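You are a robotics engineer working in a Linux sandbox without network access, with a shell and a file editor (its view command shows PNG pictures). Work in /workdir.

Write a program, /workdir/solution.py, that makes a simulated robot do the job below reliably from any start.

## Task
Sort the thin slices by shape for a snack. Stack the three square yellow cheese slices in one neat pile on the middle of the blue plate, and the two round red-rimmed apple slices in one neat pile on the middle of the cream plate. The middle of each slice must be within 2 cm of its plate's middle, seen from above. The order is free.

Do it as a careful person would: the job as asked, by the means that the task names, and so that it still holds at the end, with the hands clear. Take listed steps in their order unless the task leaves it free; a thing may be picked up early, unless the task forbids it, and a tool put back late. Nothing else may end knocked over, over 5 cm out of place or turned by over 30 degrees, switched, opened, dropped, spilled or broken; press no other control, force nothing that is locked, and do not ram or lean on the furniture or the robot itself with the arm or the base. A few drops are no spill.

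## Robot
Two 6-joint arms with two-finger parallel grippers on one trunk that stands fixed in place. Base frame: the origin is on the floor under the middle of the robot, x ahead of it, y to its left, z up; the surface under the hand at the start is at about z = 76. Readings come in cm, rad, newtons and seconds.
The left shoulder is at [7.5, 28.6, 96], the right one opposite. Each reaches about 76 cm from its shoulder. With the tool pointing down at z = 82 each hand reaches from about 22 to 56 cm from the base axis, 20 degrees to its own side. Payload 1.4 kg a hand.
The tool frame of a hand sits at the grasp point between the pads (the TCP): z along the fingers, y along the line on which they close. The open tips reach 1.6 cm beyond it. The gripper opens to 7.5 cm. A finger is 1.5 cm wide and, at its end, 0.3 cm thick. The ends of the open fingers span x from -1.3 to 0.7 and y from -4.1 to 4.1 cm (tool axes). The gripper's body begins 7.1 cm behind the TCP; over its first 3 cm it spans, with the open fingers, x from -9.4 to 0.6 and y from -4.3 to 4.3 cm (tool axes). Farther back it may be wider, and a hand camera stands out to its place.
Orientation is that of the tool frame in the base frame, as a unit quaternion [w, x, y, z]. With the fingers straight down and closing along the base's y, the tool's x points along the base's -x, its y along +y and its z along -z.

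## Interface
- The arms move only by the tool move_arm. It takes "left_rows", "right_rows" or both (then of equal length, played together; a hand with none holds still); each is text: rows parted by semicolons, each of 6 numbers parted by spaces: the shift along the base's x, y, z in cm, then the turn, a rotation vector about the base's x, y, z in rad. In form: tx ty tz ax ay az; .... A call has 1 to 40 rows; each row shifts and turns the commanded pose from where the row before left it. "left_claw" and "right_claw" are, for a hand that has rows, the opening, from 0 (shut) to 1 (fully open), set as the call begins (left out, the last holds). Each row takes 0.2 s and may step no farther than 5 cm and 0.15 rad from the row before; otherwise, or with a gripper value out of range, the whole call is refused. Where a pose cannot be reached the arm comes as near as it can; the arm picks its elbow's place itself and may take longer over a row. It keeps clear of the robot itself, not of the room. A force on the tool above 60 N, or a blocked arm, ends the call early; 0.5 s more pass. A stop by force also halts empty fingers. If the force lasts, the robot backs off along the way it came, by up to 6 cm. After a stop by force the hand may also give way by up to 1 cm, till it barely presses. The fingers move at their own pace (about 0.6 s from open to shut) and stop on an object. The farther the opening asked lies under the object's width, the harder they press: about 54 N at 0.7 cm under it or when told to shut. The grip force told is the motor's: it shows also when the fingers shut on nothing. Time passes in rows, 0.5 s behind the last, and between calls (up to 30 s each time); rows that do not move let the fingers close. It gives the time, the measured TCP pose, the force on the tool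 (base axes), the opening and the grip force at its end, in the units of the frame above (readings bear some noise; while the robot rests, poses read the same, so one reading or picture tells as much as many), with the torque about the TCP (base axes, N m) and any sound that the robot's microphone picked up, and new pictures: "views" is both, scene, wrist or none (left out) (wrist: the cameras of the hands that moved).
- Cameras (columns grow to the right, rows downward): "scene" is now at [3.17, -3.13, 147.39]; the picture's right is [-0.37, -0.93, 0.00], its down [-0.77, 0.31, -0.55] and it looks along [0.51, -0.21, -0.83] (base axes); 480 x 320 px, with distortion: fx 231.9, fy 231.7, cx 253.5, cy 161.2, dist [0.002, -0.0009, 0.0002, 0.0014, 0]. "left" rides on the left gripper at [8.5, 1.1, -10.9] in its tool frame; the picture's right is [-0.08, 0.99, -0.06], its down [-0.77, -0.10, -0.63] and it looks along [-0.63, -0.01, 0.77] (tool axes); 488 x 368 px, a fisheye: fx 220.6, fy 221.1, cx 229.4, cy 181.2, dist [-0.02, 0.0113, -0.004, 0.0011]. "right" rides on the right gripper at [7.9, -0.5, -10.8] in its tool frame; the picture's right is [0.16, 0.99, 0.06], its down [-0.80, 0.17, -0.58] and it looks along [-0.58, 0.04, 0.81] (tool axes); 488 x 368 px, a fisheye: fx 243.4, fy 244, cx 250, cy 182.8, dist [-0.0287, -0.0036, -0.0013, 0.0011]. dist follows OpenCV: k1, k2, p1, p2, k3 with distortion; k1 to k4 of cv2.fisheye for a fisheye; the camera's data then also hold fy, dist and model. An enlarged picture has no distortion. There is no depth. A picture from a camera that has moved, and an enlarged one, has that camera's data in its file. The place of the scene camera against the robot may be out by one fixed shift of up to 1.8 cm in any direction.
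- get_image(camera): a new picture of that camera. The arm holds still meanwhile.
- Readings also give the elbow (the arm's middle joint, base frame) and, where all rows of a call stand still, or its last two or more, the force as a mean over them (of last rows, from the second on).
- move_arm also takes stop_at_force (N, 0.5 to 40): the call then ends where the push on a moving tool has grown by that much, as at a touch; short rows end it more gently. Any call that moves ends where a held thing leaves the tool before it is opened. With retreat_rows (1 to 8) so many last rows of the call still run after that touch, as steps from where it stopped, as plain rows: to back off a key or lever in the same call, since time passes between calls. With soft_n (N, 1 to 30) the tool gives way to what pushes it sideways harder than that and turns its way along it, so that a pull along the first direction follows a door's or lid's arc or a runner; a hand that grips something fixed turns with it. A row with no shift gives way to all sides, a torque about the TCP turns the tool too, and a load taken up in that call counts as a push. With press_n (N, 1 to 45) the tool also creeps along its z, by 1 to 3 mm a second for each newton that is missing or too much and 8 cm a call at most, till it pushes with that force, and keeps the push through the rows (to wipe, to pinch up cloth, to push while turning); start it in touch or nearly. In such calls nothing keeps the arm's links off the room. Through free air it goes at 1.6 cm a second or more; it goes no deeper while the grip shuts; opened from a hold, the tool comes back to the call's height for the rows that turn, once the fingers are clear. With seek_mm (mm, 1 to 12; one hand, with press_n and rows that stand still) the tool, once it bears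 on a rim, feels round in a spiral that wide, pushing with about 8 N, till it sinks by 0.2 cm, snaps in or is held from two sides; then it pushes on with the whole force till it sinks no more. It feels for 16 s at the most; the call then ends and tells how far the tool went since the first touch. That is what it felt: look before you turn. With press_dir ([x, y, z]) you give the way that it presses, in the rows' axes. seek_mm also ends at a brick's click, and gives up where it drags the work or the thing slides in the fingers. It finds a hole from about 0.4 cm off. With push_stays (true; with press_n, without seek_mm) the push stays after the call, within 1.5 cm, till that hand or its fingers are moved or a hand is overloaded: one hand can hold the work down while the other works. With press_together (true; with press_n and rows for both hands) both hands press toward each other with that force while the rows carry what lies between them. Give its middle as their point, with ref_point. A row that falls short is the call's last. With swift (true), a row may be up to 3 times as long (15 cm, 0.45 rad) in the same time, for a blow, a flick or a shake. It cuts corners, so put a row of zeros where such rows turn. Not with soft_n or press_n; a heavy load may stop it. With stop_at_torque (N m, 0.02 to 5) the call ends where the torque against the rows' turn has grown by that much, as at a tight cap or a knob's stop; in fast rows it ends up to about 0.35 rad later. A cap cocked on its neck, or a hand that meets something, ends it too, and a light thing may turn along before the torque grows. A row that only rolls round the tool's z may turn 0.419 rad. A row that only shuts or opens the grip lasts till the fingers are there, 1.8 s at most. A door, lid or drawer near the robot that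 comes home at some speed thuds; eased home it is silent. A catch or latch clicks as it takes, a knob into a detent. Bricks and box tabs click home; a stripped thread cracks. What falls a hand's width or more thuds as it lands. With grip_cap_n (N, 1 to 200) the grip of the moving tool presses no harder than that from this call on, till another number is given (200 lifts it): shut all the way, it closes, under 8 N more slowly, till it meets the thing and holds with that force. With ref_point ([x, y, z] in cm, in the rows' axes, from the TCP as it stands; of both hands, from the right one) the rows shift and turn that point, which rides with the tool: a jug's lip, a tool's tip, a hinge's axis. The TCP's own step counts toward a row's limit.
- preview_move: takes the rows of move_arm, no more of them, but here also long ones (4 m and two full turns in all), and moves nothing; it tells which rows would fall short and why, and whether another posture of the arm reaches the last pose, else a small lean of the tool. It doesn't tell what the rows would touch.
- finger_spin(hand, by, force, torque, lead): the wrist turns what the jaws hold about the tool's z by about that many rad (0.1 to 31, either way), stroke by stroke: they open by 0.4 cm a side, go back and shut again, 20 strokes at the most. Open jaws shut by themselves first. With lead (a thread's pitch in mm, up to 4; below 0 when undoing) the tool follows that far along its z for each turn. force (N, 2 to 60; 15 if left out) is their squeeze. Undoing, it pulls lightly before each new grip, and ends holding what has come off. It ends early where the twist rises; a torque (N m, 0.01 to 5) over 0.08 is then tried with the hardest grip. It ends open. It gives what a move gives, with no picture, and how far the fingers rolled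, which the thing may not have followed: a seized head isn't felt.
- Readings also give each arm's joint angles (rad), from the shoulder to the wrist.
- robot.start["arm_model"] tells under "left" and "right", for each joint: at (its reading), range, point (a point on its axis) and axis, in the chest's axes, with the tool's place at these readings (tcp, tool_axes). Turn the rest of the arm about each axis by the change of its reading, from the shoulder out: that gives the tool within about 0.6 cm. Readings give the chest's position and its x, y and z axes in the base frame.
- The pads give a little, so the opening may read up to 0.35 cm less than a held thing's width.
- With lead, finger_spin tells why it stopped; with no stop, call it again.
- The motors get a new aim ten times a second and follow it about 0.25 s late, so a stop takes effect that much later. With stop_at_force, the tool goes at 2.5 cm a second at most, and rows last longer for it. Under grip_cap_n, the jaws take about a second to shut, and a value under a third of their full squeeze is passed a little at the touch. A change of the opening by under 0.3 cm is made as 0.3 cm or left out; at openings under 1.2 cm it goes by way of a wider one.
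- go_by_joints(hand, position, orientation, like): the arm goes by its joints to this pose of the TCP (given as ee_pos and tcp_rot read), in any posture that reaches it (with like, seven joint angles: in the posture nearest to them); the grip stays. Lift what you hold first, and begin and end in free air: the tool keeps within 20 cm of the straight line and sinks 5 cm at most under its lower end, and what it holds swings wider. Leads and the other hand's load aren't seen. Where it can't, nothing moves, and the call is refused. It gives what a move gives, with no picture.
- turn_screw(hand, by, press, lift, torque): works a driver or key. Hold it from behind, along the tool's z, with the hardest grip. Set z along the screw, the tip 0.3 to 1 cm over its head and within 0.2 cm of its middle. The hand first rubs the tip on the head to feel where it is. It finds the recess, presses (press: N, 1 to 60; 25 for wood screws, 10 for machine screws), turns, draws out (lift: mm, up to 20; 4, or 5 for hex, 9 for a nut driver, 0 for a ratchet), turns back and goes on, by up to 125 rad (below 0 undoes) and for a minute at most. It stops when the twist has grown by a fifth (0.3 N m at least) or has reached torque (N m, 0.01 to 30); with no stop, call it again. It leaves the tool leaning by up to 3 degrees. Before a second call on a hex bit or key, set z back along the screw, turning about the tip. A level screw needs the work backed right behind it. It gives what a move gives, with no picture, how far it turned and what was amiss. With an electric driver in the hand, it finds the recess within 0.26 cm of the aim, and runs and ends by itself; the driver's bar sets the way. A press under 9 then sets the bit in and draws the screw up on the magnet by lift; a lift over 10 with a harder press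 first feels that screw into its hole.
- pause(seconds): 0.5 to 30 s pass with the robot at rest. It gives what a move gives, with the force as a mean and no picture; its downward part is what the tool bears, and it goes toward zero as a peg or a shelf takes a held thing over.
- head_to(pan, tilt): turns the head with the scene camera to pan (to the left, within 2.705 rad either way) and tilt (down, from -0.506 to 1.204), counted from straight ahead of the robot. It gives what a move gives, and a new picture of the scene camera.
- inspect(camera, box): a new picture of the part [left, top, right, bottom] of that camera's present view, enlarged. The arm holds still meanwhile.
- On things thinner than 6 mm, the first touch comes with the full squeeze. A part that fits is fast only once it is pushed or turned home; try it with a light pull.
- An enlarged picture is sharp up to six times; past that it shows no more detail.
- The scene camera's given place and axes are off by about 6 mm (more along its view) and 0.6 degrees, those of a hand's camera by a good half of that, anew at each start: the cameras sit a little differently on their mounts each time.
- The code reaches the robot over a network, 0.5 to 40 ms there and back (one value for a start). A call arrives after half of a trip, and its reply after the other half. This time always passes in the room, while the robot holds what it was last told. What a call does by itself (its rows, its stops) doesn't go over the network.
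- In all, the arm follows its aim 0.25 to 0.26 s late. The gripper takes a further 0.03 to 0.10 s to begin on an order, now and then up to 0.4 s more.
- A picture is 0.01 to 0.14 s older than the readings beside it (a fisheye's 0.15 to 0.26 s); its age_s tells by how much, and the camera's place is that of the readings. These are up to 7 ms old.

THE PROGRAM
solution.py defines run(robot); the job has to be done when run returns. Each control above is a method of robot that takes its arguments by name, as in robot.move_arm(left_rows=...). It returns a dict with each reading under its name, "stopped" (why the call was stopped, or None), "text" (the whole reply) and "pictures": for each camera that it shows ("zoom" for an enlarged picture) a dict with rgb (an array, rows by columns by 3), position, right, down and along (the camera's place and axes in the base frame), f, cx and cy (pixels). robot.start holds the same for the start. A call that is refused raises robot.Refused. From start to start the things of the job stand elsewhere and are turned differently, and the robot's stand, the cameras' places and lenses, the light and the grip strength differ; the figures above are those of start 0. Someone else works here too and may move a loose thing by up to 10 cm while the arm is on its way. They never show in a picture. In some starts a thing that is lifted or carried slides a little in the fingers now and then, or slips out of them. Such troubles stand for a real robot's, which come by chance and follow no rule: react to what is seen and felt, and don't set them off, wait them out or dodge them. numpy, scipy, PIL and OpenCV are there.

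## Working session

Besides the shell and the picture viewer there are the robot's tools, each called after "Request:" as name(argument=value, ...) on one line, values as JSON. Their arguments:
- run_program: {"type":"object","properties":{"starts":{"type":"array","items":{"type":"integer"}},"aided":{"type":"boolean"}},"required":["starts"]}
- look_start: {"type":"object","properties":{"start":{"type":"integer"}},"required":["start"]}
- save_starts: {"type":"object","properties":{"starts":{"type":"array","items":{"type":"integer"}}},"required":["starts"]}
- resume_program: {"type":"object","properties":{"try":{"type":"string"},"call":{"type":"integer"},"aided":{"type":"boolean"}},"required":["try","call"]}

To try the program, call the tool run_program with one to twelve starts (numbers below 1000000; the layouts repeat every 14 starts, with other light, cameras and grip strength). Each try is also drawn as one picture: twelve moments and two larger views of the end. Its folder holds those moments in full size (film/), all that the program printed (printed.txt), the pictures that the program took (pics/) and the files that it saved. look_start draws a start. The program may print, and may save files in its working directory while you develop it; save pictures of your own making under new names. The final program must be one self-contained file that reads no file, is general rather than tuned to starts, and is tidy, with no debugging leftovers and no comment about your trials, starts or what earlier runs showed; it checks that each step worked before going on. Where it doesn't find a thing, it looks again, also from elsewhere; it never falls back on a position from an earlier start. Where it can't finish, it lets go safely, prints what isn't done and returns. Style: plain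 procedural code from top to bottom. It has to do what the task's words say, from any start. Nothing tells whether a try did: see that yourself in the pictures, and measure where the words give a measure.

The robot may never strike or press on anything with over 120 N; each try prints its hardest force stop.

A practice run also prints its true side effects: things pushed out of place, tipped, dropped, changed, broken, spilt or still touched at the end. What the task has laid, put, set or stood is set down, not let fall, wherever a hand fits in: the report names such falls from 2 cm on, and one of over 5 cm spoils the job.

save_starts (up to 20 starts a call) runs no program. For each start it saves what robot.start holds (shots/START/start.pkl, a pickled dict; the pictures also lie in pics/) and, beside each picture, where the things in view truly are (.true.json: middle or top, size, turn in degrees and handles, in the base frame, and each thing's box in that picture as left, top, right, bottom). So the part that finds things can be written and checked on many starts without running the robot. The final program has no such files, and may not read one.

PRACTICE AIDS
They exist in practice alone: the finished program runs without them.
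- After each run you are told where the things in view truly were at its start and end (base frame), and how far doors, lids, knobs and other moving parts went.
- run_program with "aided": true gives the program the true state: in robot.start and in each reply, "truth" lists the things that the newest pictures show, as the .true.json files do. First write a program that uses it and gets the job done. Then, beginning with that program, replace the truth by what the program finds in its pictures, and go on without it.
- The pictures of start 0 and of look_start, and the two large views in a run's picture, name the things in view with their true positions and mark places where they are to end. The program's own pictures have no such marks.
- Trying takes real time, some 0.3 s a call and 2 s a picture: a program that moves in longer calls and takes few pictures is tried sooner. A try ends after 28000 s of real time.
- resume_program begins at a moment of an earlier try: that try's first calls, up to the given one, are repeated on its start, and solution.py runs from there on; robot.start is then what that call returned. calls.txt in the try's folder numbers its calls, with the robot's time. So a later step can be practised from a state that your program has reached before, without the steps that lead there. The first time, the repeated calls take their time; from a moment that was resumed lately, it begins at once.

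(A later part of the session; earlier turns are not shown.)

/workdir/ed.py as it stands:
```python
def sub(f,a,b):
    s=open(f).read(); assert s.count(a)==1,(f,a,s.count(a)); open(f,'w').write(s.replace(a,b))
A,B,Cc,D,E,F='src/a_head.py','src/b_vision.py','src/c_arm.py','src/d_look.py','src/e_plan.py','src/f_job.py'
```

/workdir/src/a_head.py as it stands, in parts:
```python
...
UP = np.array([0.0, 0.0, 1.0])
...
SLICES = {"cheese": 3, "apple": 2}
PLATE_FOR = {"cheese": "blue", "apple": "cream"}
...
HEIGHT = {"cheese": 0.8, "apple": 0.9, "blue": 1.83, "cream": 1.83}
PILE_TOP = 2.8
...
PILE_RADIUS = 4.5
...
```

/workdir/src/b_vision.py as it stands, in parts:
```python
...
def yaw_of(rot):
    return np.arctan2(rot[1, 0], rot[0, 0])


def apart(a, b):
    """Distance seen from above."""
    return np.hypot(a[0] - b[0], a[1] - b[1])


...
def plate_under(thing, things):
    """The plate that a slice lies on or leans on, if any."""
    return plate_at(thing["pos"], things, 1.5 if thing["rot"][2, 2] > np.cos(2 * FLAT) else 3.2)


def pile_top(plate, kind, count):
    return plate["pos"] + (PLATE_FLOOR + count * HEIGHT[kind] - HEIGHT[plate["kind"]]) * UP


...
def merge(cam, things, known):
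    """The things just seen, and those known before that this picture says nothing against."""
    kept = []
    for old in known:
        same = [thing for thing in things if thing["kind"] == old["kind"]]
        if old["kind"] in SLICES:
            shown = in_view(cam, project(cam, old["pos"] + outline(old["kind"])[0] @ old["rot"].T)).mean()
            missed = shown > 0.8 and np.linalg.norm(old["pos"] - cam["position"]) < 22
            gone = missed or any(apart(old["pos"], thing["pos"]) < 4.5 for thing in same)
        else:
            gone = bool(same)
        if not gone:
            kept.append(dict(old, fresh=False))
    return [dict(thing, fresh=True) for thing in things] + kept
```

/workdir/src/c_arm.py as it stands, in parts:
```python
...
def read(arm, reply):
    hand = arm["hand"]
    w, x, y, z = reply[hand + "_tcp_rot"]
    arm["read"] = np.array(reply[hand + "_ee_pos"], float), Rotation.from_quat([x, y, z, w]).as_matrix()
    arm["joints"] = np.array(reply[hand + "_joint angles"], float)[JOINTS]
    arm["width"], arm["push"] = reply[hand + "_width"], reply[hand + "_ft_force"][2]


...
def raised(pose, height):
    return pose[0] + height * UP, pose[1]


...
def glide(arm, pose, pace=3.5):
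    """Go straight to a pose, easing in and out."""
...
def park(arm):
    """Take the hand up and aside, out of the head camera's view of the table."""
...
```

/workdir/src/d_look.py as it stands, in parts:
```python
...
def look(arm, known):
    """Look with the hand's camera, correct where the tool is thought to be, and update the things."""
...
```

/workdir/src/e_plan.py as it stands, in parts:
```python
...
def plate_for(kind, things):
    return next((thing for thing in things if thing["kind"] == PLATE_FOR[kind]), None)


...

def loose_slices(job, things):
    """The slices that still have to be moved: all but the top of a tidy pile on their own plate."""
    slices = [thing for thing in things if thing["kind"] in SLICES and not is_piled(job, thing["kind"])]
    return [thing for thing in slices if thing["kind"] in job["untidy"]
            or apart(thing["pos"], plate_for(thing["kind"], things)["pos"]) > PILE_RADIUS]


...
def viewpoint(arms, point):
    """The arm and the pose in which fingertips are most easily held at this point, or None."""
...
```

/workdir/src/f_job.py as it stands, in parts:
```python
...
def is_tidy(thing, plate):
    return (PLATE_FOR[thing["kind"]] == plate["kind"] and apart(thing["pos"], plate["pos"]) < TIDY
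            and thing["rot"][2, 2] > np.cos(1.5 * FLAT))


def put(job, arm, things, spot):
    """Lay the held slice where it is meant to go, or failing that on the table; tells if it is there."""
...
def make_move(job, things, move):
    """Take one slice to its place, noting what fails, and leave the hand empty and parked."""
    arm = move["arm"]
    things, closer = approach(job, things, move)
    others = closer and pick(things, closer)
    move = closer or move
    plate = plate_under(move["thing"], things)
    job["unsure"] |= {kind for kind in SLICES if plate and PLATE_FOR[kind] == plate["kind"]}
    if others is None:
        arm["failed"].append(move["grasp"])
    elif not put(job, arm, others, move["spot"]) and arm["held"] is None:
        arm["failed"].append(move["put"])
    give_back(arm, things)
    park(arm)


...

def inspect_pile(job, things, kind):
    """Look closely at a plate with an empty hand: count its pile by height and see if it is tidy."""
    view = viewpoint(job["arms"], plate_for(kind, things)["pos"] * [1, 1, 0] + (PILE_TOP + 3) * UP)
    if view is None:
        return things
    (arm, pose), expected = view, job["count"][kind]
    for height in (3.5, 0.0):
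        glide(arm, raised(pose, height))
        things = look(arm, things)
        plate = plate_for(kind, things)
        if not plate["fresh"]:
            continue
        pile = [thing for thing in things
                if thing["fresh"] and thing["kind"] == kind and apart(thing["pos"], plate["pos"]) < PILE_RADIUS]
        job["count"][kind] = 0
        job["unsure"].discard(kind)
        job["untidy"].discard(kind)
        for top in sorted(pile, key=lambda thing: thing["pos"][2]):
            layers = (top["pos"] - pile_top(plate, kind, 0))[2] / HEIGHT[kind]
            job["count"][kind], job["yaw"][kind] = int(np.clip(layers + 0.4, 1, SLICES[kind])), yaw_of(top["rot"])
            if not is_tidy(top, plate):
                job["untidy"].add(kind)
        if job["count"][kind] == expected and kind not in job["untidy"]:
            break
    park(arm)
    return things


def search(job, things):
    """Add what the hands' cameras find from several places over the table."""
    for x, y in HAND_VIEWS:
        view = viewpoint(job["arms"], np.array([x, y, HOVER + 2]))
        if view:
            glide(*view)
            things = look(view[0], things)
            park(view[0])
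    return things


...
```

View /workdir/o.png

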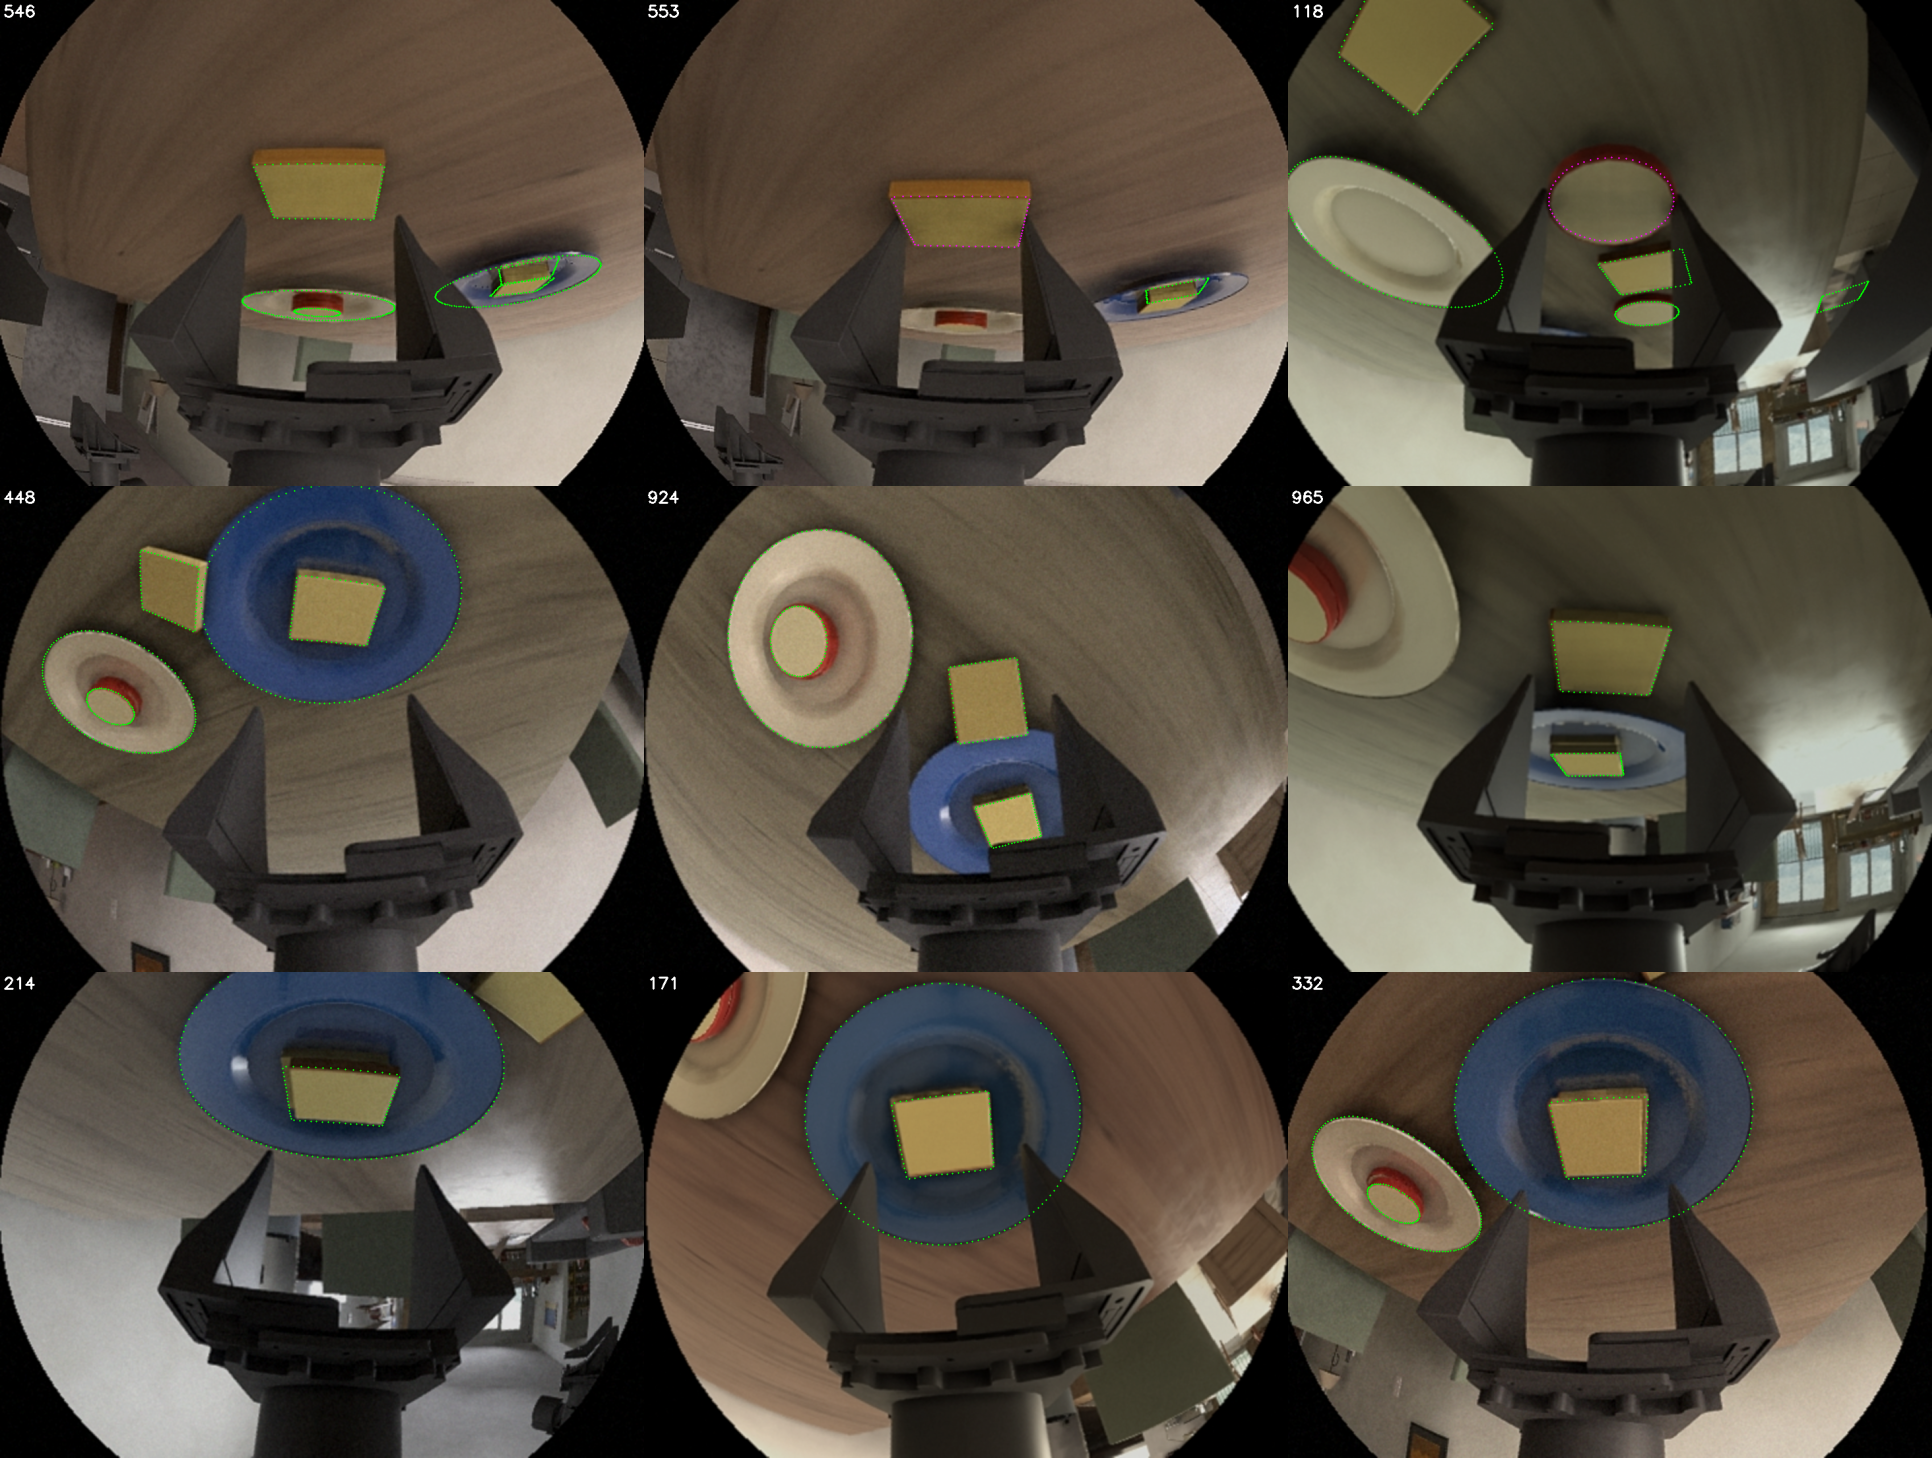

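```bash
cd /workdir && python3 - <<'E'
from ed import *
s=open(F).read(); i=s.index('def inspect_pile'); j=s.index('def search(')
s=s[:i]+'''def inspect_pile(job, things, kind):
    """Look closely at a plate with an empty hand, to count its pile and see if it is tidy.

    The count is a vote of what was laid there, what doesn't lie elsewhere, and the pile's height.
    """
    plate = plate_for(kind, things)
    view = viewpoint(job["arms"], plate["pos"] * [1, 1, 0] + (PILE_TOP + 3) * UP)
    if view is None:
        return things
    (arm, pose), laid = view, job["count"][kind]
    elsewhere = sum(thing["kind"] == kind and apart(thing["pos"], plate["pos"]) > PILE_RADIUS for thing in things)
    for height in (3.5, 0.0):
        glide(arm, raised(pose, height))
        things = look(arm, things)
        plate = plate_for(kind, things)
        if not plate["fresh"]:
            continue
        pile = [thing for thing in things
                if thing["fresh"] and thing["kind"] == kind and apart(thing["pos"], plate["pos"]) < PILE_RADIUS]
        job["count"][kind] = 0
        job["unsure"].discard(kind)
        job["untidy"].discard(kind)
        for top in sorted(pile, key=lambda thing: thing["pos"][2]):
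            layers = (top["pos"] - pile_top(plate, kind, 0))[2] / HEIGHT[kind]
            job["count"][kind] = max(1, int(np.median([laid, SLICES[kind] - elsewhere, layers + 0.4])))
            job["yaw"][kind] = yaw_of(top["rot"])
            if not is_tidy(top, plate):
                job["untidy"].add(kind)
        if job["count"][kind] == laid and kind not in job["untidy"]:
            break
    park(arm)
    return things


'''+s[j:]
open(F,'w').write(s)
sub(F,'''    plate = plate_under(move["thing"], things)
    job["unsure"] |= {kind for kind in SLICES if plate and PLATE_FOR[kind] == plate["kind"]}
    if others is None:
        arm["failed"].append(move["grasp"])
    elif not put(job, arm, others, move["spot"]) and arm["held"] is None:
        arm["failed"].append(move["put"])
''','''    thing = move["thing"]
    job["unsure"] |= {kind for kind in SLICES if plate_under(thing, [plate_for(kind, things)])}
    if others is None:
        arm["failed"].append(move["grasp"])
    else:
        if in_pile(thing, things):
            job["count"][thing["kind"]] = max(0, job["count"][thing["kind"]] - 1)
        if not put(job, arm, others, move["spot"]) and arm["held"] is None:
            arm["failed"].append(move["put"])
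''')
sub(E,'''def loose_slices(job, things):''','''def in_pile(thing, things):
    return apart(thing["pos"], plate_for(thing["kind"], things)["pos"]) < PILE_RADIUS


def loose_slices(job, things):''')
sub(E,'''if thing["kind"] in job["untidy"]
            or apart(thing["pos"], plate_for(thing["kind"], things)["pos"]) > PILE_RADIUS]''','''if thing["kind"] in job["untidy"] or not in_pile(thing, things)]''')
sub(F,'''    plate = plate_for(kind, things)
    view = viewpoint(job["arms"], plate["pos"] * [1, 1, 0]''','''    view = viewpoint(job["arms"], plate_for(kind, things)["pos"] * [1, 1, 0]''')
sub(F,'''and apart(thing["pos"], plate["pos"]) > PILE_RADIUS for thing in things)''','''and not in_pile(thing, things) for thing in things)''')
sub(F,'''[thing for thing in things
                if thing["fresh"] and thing["kind"] == kind and apart(thing["pos"], plate["pos"]) < PILE_RADIUS]''','''[thing for thing in things if thing["fresh"] and thing["kind"] == kind and in_pile(thing, things)]''')
E
cat tplan.py
```

```text
from lib import *
import sys,time,lib
from multiprocessing import Pool
class R:
    def __init__(s,st): s.start=st
    def preview_move(s,**k): return {'text':'every row is in reach'}
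def sim(a):
    s,seed=a
    st=pickle.load(open(f'shots/{s}/start.pkl','rb')); arms=[new_arm(R(st),h) for h in SIDE]
    things=truth(s)
    for t in things: t['pos'][2]=HEIGHT[t['kind']]; t['fresh']=True
    note=''
    if seed:
        rng=np.random.default_rng(seed*100+s)
        while 1:
            t=things[rng.integers(len(things))]; a=rng.uniform(0,6.3); p=t['pos']+rng.uniform(7,10)*np.array([np.cos(a),np.sin(a),0])
            r=lambda t: 4 if t['kind'] in SLICES else 9.6
            if p[0]-r(t)>18 and all(apart(p,o['pos'])>r(o)+r(t)+.5 for o in things if o is not t): t['pos']=p; note='%s->%s'%(t['kind'],p[:2]); break
    job={"arms": arms, "count": dict.fromkeys(SLICES, 0), "untidy": set(), "unsure": set(), "table": [], "yaw": {}}
    for thing in things: job["table"] += list((thing["pos"] + outline(thing["kind"])[0][::8] @ thing["rot"].T)[:, :2])
    out=[]
    for i in range(12):
        if all(is_piled(job,k) for k in SLICES): break
        m=plan(job,things,loose_slices(job,things),arms)
        if m is None: out.append('STUCK '+str([(t['kind'],t['pos'][:2],round(np.degrees(yaw_of(t['rot'])))) for t in loose_slices(job,things)])); break
        t=m['thing']; new=dict(in_world(m['put'],in_hand(m['grasp'],t)),fresh=True); k=t['kind']
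        things=[o for o in things if o is not t and not (m['spot'] is None and o['kind']==k and apart(o['pos'],new['pos'])<1)]+[new]
        if m["spot"] is None: job["count"][k]+=1; job["yaw"][k]=yaw_of(new["rot"])
        out.append('%s%s%s p%.0f h%.0f c%.1f'%(m['arm']['hand'][0],k[0].upper(),'*' if m['spot'] is not None else '',np.degrees(m['pitch']),np.degrees(heading_of(m['grasp'][1])),m['cost']))
    return '%d %s | '%(s,note)+', '.join(out)
if __name__=='__main__':
    with Pool(8) as p:
        for r in p.imap(sim,[(s,seed) for seed in range(int(sys.argv[1]),int(sys.argv[2])) for s in range(14)]): print(r)
```

```bash
cd /workdir && ls && wc -l src/*.py && cat src/a_head.py src/b_vision.py
```

```text
base.py
calls.py
dev.py
drop.py
ed.py
ev.py
ev2.py
ev_base.txt
evc.py
exp.py
feat.pkl
fing.py
fing2.py
geo.py
hv.py
leads.pkl
leads.py
leads2.py
leads3.py
lib.py
m_scene.png
m_w.png
mk_cheese.py
mont.py
moved.py
o.png
o2.png
old
ov.py
pics
roll.py
rp.py
runs
shots
show.py
solution.py
src
start0
summ.sh
t1.py
t10.py
t11.py
t12.py
t13.py
t2.py
t3.py
t4.py
t5.py
t6.py
t7.py
t8.py
t9.py
tplan.py
why.py
   67 src/a_head.py
  363 src/b_vision.py
  167 src/c_arm.py
  104 src/d_look.py
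  196 src/e_plan.py
  293 src/f_job.py
 1190 total
"""Stack the cheese slices on the blue plate and the apple slices on the cream plate.

The head camera tells roughly where everything lies. The hand cameras, calibrated against
their own fingertips, then measure each slice and plate relative to the hand.

Lengths are in cm, in the base's axes but with the table at z = 0. The pose of a slice or
plate is that of the middle of its top face or rim.
"""
import cv2
import numpy as np
from scipy.ndimage import gaussian_filter1d, maximum_filter, uniform_filter1d
from scipy.spatial.transform import Rotation

UP = np.array([0.0, 0.0, 1.0])
TABLE_GUESS = 76.0

SLICES = {"cheese": 3, "apple": 2}
PLATE_FOR = {"cheese": "blue", "apple": "cream"}
CHEESE_HALF = np.array([2.88, 2.58])
APPLE_RADIUS = 3.2
FLESH_RADIUS = 2.935
PLATE_RADIUS = 9.485
PLATE_FLOOR = 0.45
PLATE_PROFILE = [5.2, 6.9, PLATE_RADIUS], [PLATE_FLOOR, 1.7, 2.15]
HEIGHT = {"cheese": 0.8, "apple": 0.9, "blue": 1.83, "cream": 1.83}
PILE_TOP = 2.8
# A slice that has slipped onto a plate's rim lies this high, and slopes up or down toward the outside.
RIM_TOP = 2.2
RIM_SLOPES = (0.25, -0.42)
# Mixes of red, green and blue in which each kind stands out from what is around it.
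CHANNEL = {"cheese": [0.5, 0.9, -0.6], "apple": [-0.3, 1.2, 0.1],
           "blue": [-1.0, 0.0, 1.0], "cream": [0.2, 0.4, 0.4]}
FAR = 28.0
FLAT = 0.09

# The gripper in tool axes, a finger's y counted from its pad outward: the finger's outline
# as the hand's camera sees it, and the corners of the parts that hide the table from it.
OPEN = 7.5
FINGER = np.array([[0.68, 1.36, -2.67], [0.68, 0.745, -1.19], [0.68, 0.26, 1.53],
                   [0.68, 0.0, 1.53], [-0.61, 0.0, 1.53], [-2.64, 0.0, -1.27]])
FINGER_ROOT = np.array([[0.68, 0.75, -1.2], [-2.64, 0.0, -1.27], [0.68, 0.0, -1.2], [0.68, 2.8, -5.6],
                        [-6.5, 0.0, -6.5], [0.68, 0.0, -7.5], [0.68, 2.8, -7.5]])
PALM = np.array([[x, y, z] for x in (0.6, -9.4) for y in (-5, 5) for z in (-6.8, -12)])
TIPS = np.array([[0.68, 0.0, 1.67], [-0.61, 0.0, 1.67]])
LENS = np.array([8.5, 0.0, -10.9])
# The top front edge (x, z) of the robot's deck in the base frame, and the parts to keep off it.
DECK = np.array([16.4, 86.0])
BULK = np.array([LENS, LENS + [0, 0, 3], [0.6, 4.3, -7.1], [0.6, -4.3, -7.1], [-9.4, 4.3, -7.1], [-9.4, -4.3, -7.1]])

SIDE = {"left": 1, "right": -1}
JOINTS = [0, 1, 3, 4, 5, 6]
# How far each joint's aim has to lead it before it moves, and the error that is let stand.
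PLAY = np.array([0.001, 0.009, 0.004, 0.002, 0.002, 0.001])
DEAD = np.array([0.0015, 0.0015, 0.0015, 0.002, 0.003, 0.005])

HEAD_VIEWS = [(0.0, 1.1), (0.45, 1.05), (-0.45, 1.05), (0.1, 0.85)]
HAND_VIEWS = [(26, 12), (26, -12), (34, 28), (34, -28), (46, 12), (46, -12)]
MIDDLE = np.array([34.0, 0.0, 0.0])
HOVER = 7.0
CARRY = 4.2
TIP_GAP = 0.2
PUT_GAP = 0.15
GRIP_N = {"cheese": 5, "apple": 2}
TOUCH_N = 5.5
TIDY = 1.2
PILE_RADIUS = 4.5
MOST_MOVES = 24


# ---------------------------------------------------------------- geometry

def turn(vector):
    return cv2.Rodrigues(np.asarray(vector, float))[0]


def turn_vector(matrix):
    return Rotation.from_matrix(matrix).as_rotvec()


def yaw_of(rot):
    return np.arctan2(rot[1, 0], rot[0, 0])


def apart(a, b):
    """Distance seen from above."""
    return np.hypot(a[0] - b[0], a[1] - b[1])


def along_chain(corners, counts):
    """Evenly spread points on a chain of corners, and the chain's direction at each."""
    points, tangents = [], []
    for a, b, n in zip(corners[:-1], corners[1:], counts):
        points.append(a + (b - a) * ((np.arange(n) + 0.5) / n)[:, None])
        tangents.append(np.tile((b - a) / np.linalg.norm(b - a), (n, 1)))
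    return np.vstack(points), np.vstack(tangents)


def outline(kind):
    """Points and directions round a thing's top, anticlockwise, in its own frame."""
    if kind == "cheese":
        signs = np.array([[1, 1], [-1, 1], [-1, -1], [1, -1], [1, 1]])
        return along_chain(np.c_[signs * CHEESE_HALF, np.zeros(5)], [16] * 4)
    radius, n = (FLESH_RADIUS, 64) if kind == "apple" else (PLATE_RADIUS, 128)
    a = np.arange(n) * 2 * np.pi / n
    return radius * np.c_[np.cos(a), np.sin(a), 0 * a], np.c_[-np.sin(a), np.cos(a), 0 * a]


def finger_outline(width):
    corners = FINGER + [0, width / 2, 0]
    points, tangents = along_chain(corners, [6, 14, 3, 6, 14])
    return np.vstack([points, points * [1, -1, 1]]), np.vstack([tangents, tangents * [-1, 1, -1]])


# ---------------------------------------------------------------- seeing

def camera_of(picture):
    u, _, vt = np.linalg.svd(np.array([picture["right"], picture["down"], picture["along"]], float).T)
    cam = dict(picture, axes=u @ vt, position=np.array(picture["position"], float))
    cam["image"] = cv2.GaussianBlur(picture["rgb"].astype(np.float32), (0, 0), 0.6)
    cam["blocked"] = np.zeros(picture["rgb"].shape[:2], np.float32)
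    return cam


def project(cam, points):
    x, y, z = np.moveaxis((points - cam["position"]) @ cam["axes"], -1, 0)
    k = cam.get("dist")
    if cam.get("model") == "fisheye":
        r = np.hypot(x, y) + 1e-9
        t = np.arctan2(r, z)
        scale = t * np.polyval([k[3], k[2], k[1], k[0], 1], t * t) / r
        a, b = x * scale, y * scale
    else:
        a, b = x / np.maximum(z, 0.1), y / np.maximum(z, 0.1)
        if k is not None:
            r2 = np.minimum(a * a + b * b, 3.0)
            scale = np.polyval([k[4], k[1], k[0], 1], r2)
            a, b = (a * scale + 2 * k[2] * a * b + k[3] * (r2 + 2 * a * a),
                    b * scale + 2 * k[3] * a * b + k[2] * (r2 + 2 * b * b))
    return np.stack([cam["f"] * a + cam["cx"], cam.get("fy", cam["f"]) * b + cam["cy"]], -1)


def sample(image, pixels):
    pixels = pixels.astype(np.float32).reshape(len(pixels), -1, 2)
    return cv2.remap(image, pixels, None, cv2.INTER_LINEAR, borderMode=cv2.BORDER_REPLICATE)


def in_view(cam, pixels):
    rows, columns = cam["blocked"].shape
    inside = np.all((pixels > 3) & (pixels < [columns - 4, rows - 4]), axis=-1)
    if cam.get("model") == "fisheye":
        inside &= np.hypot(pixels[..., 0] - cam["cx"], pixels[..., 1] - cam["cy"]) < 0.93 * cam["f"]
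    return inside & (sample(cam["blocked"], pixels).reshape(inside.shape) == 0)


def block(cam, points):
    """Mark the part of the picture that a body with these corners hides."""
    hull = cv2.convexHull(np.round(project(cam, points)).astype(np.int32))
    cv2.fillConvexPoly(cam["blocked"], hull, 1.0)
    cv2.polylines(cam["blocked"], [hull], True, 1.0, 7)


def pixels_and_normals(cam, points, tangents):
    pixels = project(cam, points)
    ahead = project(cam, points + 0.01 * tangents) - pixels
    ahead /= np.linalg.norm(ahead, axis=1)[:, None] + 1e-12
    return pixels, np.c_[-ahead[:, 1], ahead[:, 0]]


def find_edges(cam, pixels, normals, reach, inner):
    """How far out along each normal the picture's edge lies, and how strong it is.

    inner tells for each whether the innermost or the outermost edge is meant; None, the strongest.
    """
    steps = np.arange(-reach - 2, reach + 2.01, 0.25)
    colours = sample(cam["image"], pixels[:, None] + steps[:, None] * normals[:, None])
    slope = 4 * gaussian_filter1d(uniform_filter1d(colours, 3, axis=0), 2.0, axis=1, order=1)
    strength = np.linalg.norm(slope, axis=2)
    peaks = (strength >= np.roll(strength, 1, 1)) & (strength > np.roll(strength, -1, 1))
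    strength, slope, steps = (strength * peaks)[:, 8:-8], slope[:, 8:-8], steps[8:-8]
    if inner is None:
        best = np.argmax(strength * np.exp(-0.5 * (steps / reach) ** 2), axis=1)
    else:
        clear = strength >= np.maximum(4.0, np.where(inner, 0.22, 0.35) * strength.max(1))[:, None]
        strongest = slope[np.arange(len(slope)), strength.argmax(1)]
        clear &= inner[:, None] | (np.sum(slope * strongest[:, None], axis=2) > 0)
        best = np.where(inner, np.argmax(clear, axis=1), -1 - np.argmax(clear[:, ::-1], axis=1))
    return steps[best], strength[np.arange(len(best)), best]


def fit_outline(cam, model, pos, rot, spread, reaches, inner=None):
    """Move a rigid outline onto the picture's edges.

    spread tells how far it may shift (x, y, z) and turn (about x, y, z) from the given pose;
    reaches, how far from the outline an edge is sought in each round.
    """
    first_pos, first_rot = pos, rot
    prior = np.diag(1 / np.square(spread))
    for reach in reaches:
        per_cm = cam["f"] / np.linalg.norm(pos - cam["position"])
        pixels, normals = pixels_and_normals(cam, pos + model[0] @ rot.T, model[1] @ rot.T)
        offsets, strength = find_edges(cam, pixels, normals, max(2.0, reach * per_cm), inner)
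        edges = pixels + offsets[:, None] * normals
        visible = in_view(cam, pixels)
        usable = visible & (strength > 2.5)
        slack = max(0.7, 0.06 * per_cm)
        for width in (3, 2, 1):
            arms = model[0] @ rot.T
            pixels = project(cam, pos + arms)
            misses = np.sum((edges - pixels) * normals, axis=1)
            by_shift = np.stack([np.sum((project(cam, pos + arms + 0.01 * axis) - pixels) * normals, axis=1)
                                 for axis in np.eye(3)], axis=1) / 0.01
            jacobian = np.hstack([by_shift, np.cross(arms, by_shift)])
            scale = max(slack, width * reach * per_cm / 5)
            weights = usable / (1 + (misses / scale) ** 2) ** 2 / (3 * slack) ** 2
            strayed = np.r_[pos - first_pos, turn_vector(rot @ first_rot.T)]
            step = np.linalg.solve(jacobian.T * weights @ jacobian + prior,
                                   jacobian.T @ (weights * misses) - prior @ strayed)
            pos, rot = pos + step[:3], turn(step[3:]) @ rot
    agreement = usable / (1 + (misses / slack) ** 2)
    return {"pos": pos, "rot": rot, "seen": visible.mean(),
            "support": np.sum(agreement > 0.3) / max(visible.sum(), 1),
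            "merit": (agreement.sum() - strayed @ prior @ strayed) / max(visible.sum(), 1)}


def propose(cam, kind, centre, half, heights, axes, count):
    """The likeliest poses of a kind in a square around centre, on planes at these heights in these axes."""
    cell = 0.5 if kind in ("blue", "cream") else 0.25
    points, tangents = outline(kind)
    size = int(np.linalg.norm(points, axis=1).max() / cell) + 2
    ticks = np.arange(-int(half / cell) - size, int(half / cell) + size + 1) * cell
    yaws = np.radians(np.arange(0, 180, 10) if kind == "cheese" else [0])
    found = []
    for height in heights:
        grid = centre + np.stack(np.broadcast_arrays(ticks[:, None], ticks, height), -1) @ axes.T
        pixels = project(cam, grid)
        plane = np.log(sample(cam["image"], pixels) + 25) @ np.float32(CHANNEL[kind])
        plane = cv2.GaussianBlur(plane, (0, 0), 1.0)
        slopes = np.array(np.gradient(plane))
        slopes *= in_view(cam, pixels) / (np.hypot(*slopes) + 0.04)
        scores = []
        for yaw in yaws:
            rot = turn(yaw * UP)
            cells = tuple((np.round(points @ rot.T / cell)[:, :2].astype(int) + size).T)
            inward = np.cross(UP, tangents @ rot.T)
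            score = 0
            for axis in (0, 1):
                kernel = np.zeros((2 * size + 1,) * 2, np.float32)
                np.add.at(kernel, cells, inward[:, axis] / len(points))
                score = score + cv2.filter2D(slopes[axis], -1, kernel)
            scores.append(score[size:-size, size:-size])
        best = np.max(scores, axis=0)
        for i, j in np.argwhere((best == maximum_filter(best, size)) & (best > 0.1)):
            yaw = yaws[np.argmax([score[i, j] for score in scores])]
            found.append((best[i, j], grid[i + size, j + size], axes @ turn(yaw * UP)))
    kept = []
    for _, pos, rot in sorted(found, key=lambda f: -f[0]):
        near = size * cell * 0.6 * cam["f"] / np.linalg.norm(pos - cam["position"])
        if all(np.linalg.norm(project(cam, pos) - project(cam, other)) > near * 0.6 for other, _ in kept):
            kept.append((pos, rot))
        if len(kept) == count:
            break
    return kept


def measure(cam, kind, pos, rot, tilt_spread, height_spread=2.0):
    """Fit a thing's pose from a guess."""
    spread = [2.0, 2.0, height_spread, tilt_spread, tilt_spread, 0.3]
    points, tangents = outline(kind)
    side_shows = np.sum(((cam["position"] - pos) @ rot - points) * np.cross(tangents, UP), axis=1) > 2
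    inner = side_shows | (kind == "apple") if kind in SLICES else None
    fit = fit_outline(cam, (points, tangents), pos, rot, spread, (0.55, 0.4, 0.25, 0.2, 0.15), inner)
    return dict(fit, kind=kind, range=np.linalg.norm(fit["pos"] - cam["position"]))


def looks_right(cam, thing, expected=()):
    """Whether a fitted outline has the edges and the colours of its kind.

    Glare hides a plate's colour in a flat view, so a plate that is expected is known by its place.
    """
    kind = thing["kind"]
    if thing["seen"] < 0.45 or thing["support"] < (0.73 if kind in SLICES else 0.6) + 0.45 * (1 - thing["seen"]):
        return False
    for old in expected:
        if kind not in SLICES and old["kind"] not in SLICES:
            gap = apart(thing["pos"], old["pos"])
            if gap < 5 or (gap > 14 and old["kind"] == kind):
                return gap < 5 and old["kind"] == kind
    arms = outline(kind)[0] @ thing["rot"].T
    pixels = project(cam, thing["pos"] + arms[:, None] * np.c_[[0.5, 0.75, 0.85, 1.0, 1.04, 1.08, 1.15]])
    colours, shown = np.log(sample(cam["image"], pixels) + 10), in_view(cam, pixels).all(axis=1)
    rings = colours[shown]
    if len(rings) < 16:
        return False
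    inside = np.median(rings[:, 2], axis=0)
    contrast = inside - np.median(rings[:, 6], axis=0)
    yellow = (inside[0] + inside[1]) / 2 - inside[2]
    if kind not in SLICES:
        blue = contrast[2] - contrast[0] - 2 * yellow
        return blue > 0.55 if kind == "blue" else blue < 0.35 and contrast[1] > max(0.08, 1 - thing["support"])
    red_rim = np.median((rings[:, 3:6, 0] - rings[:, 3:6, 1]).max(axis=1)) - (inside[0] - inside[1])
    even = np.percentile(np.ptp(rings[:, :2] - inside, axis=2), 70) < 0.2
    if kind == "apple":
        return even and yellow > 0 and red_rim > max(0.06, 0.2 - yellow)
    either_side = (shown * np.abs(colours[:, 2] - colours[:, 6]).max(axis=1)).reshape(2, -1).max(axis=0)
    return even and yellow > 0.28 and np.mean(either_side > 0.14) > 0.7 * np.mean(either_side > 0)


def guesses_for(cam, kind, centre, half, known):
    """Poses worth fitting: where the kind is known or shows lying flat; on a plate also piled or leaning."""
    above = cam["position"][2]
    lowest = 1.06 * (above - HEIGHT[kind])
    highest = max(3.0, 0.96 * (above - (PILE_TOP if kind in SLICES else HEIGHT[kind])))
    heights = above - lowest / 1.08 ** np.arange(np.clip(np.log(lowest / highest) / 0.077 + 1, 1, 8))
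    guesses = [(thing["pos"], thing["rot"]) for thing in known
               if thing["kind"] == kind and in_view(cam, project(cam, thing["pos"][None]))[0]]
    for pos, rot in propose(cam, kind, centre * [1, 1, 0], half, heights, np.eye(3), 6 if kind in SLICES else 3):
        guesses.append((pos, rot))
        pos = seen_at(cam, pos, RIM_TOP)
        plate = plate_at(pos, known, 3.2) if kind in SLICES else None
        if plate and apart(pos, plate["pos"]) < 3.5:
            guesses += [(pile_top(plate, kind, n + 1), rot) for n in range(SLICES[kind])]
        elif plate and above - RIM_TOP > 0.7 * apart(pos, cam["position"]):
            hinge = np.cross(pos - plate["pos"], UP) / apart(pos, plate["pos"])
            for slope in RIM_SLOPES[:1 + int(apart(pos, plate["pos"]) > 8)]:
                guesses += propose(cam, kind, pos, 2.0, (-0.6, 0, 0.6), turn(slope * hinge), 1)
    return guesses + [(pos, rot @ turn(np.pi / 2 * UP)) for pos, rot in guesses if kind == "cheese"]


def find(cam, centre, half, expected, tilt_spread):
    """The plates and slices in a square round centre, on a table that is about at z = 0."""
    things = []
    for kinds in (PLATE_FOR.values(), SLICES):
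        fits = [measure(cam, kind, pos, rot, tilt_spread)
                for kind in kinds for pos, rot in guesses_for(cam, kind, centre, half, things + expected)]
        for thing in sorted(fits, key=lambda fit: -fit["merit"] - 0.1 * any(unmoved(fit, old) for old in expected)):
            upright = thing["rot"][2, 2] > (0.8 if thing["kind"] in SLICES else 0.96)
            on_table = abs(thing["pos"][2] - 1.5) < 2.5 + 0.12 * thing["range"]
            facing = (cam["position"] - thing["pos"]) @ thing["rot"][:, 2] > 0.2 * thing["range"]
            new = not any(twins(cam, thing, other) for other in things)
            if upright and on_table and facing and new and looks_right(cam, thing, expected):
                things.append(thing)
    return things


def seen_at(cam, point, height):
    """The point at this height that the camera sees in line with the given one."""
    ray = point - cam["position"]
    return point + ray * (height - point[2]) / ray[2]


def unmoved(fit, old):
    """Whether a fit bears out what a near look has measured before."""
    return (fit["kind"] == old["kind"] and old.get("range", 0) < FAR and old.get("seen", 1) > 0.8
            and np.linalg.norm(fit["pos"] - old["pos"]) < 1.2 and abs(fit["rot"][:, 0] @ old["rot"][:, 0]) > 0.95)


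def twins(cam, thing, other):
    """Whether two fits in one picture stand for the same thing."""
    if thing["kind"] not in SLICES or other["kind"] not in SLICES:
        return thing["kind"] == other["kind"]
    gap = np.linalg.norm(project(cam, thing["pos"]) - project(cam, other["pos"]))
    return gap < 1.6 * cam["f"] / thing["range"]


def plate_at(point, things, margin):
    return next((thing for thing in things
                 if thing["kind"] not in SLICES and apart(point, thing["pos"]) < PLATE_RADIUS + margin), None)


def plate_under(thing, things):
    """The plate that a slice lies on or leans on, if any."""
    return plate_at(thing["pos"], things, 1.5 if thing["rot"][2, 2] > np.cos(2 * FLAT) else 3.2)


def pile_top(plate, kind, count):
    return plate["pos"] + (PLATE_FLOOR + count * HEIGHT[kind] - HEIGHT[plate["kind"]]) * UP


def level(cam, things, known, pivot, tilt_spread, lift_spread):
    """Turn about pivot and lift the camera and its things till they rest on z = 0.

    Returns that turn and that lift.
    """
    rows, misses, spreads = list(np.eye(3)), [0, 0, 0], [tilt_spread, tilt_spread, lift_spread]
    for thing in things:
        if thing["kind"] in SLICES and (thing["seen"] < 0.8 or plate_under(thing, things + known)):
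            continue
        x, y, _ = thing["pos"] - pivot
        rows += [[y, -x, 1], [0, 1, 0], [-1, 0, 0]]
        misses += [HEIGHT[thing["kind"]] - thing["pos"][2], -thing["rot"][0, 2], -thing["rot"][1, 2]]
        doubt = (1.0 if thing["kind"] in SLICES else 0.5) / (thing["seen"] * thing["support"]) ** 2
        spreads += [0.05 + 0.012 * doubt * (cam["position"][2] + 0.3 * thing["range"])]
        spreads += [0.0013 * doubt * thing["range"]] * 2
    rows, misses = np.array(rows) / np.c_[spreads], np.array(misses) / spreads
    weights = np.ones(len(rows))
    for _ in range(8):
        best = np.linalg.solve(rows.T * weights @ rows, rows.T @ (weights * misses))
        weights[3:] = 1 / (1 + ((rows @ best - misses)[3:] / 1.5) ** 2)
    tilt, lift = turn([best[0], best[1], 0]), best[2] * UP
    cam["position"], cam["axes"] = pivot + lift + tilt @ (cam["position"] - pivot), tilt @ cam["axes"]
    for thing in things:
        thing["pos"], thing["rot"] = pivot + lift + tilt @ (thing["pos"] - pivot), tilt @ thing["rot"]
    return tilt, lift


def lay_flat(cam, things, known):
    """Take out small tilts, and the heights of far things, which one picture tells poorly."""
    for thing in things:
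        far = thing["range"] > FAR or (thing["kind"] in SLICES and thing["seen"] < 0.8)
        if thing["kind"] not in SLICES or thing["rot"][2, 2] > np.cos(2 * FLAT if far else FLAT):
            thing["rot"] = turn(yaw_of(thing["rot"]) * UP)
        if far:
            on_plate = thing["kind"] in SLICES and plate_under(thing, things + known)
            thing["pos"] = seen_at(cam, thing["pos"], RIM_TOP if on_plate else HEIGHT[thing["kind"]])


def merge(cam, things, known):
    """The things just seen, and those known before that this picture says nothing against."""
    kept = []
    for old in known:
        same = [thing for thing in things if thing["kind"] == old["kind"]]
        if old["kind"] in SLICES:
            shown = in_view(cam, project(cam, old["pos"] + outline(old["kind"])[0] @ old["rot"].T)).mean()
            missed = shown > 0.8 and np.linalg.norm(old["pos"] - cam["position"]) < 22
            gone = missed or any(apart(old["pos"], thing["pos"]) < 4.5 for thing in same)
        else:
            gone = bool(same)
        if not gone:
            kept.append(dict(old, fresh=False))
    return [dict(thing, fresh=True) for thing in things] + kept
```

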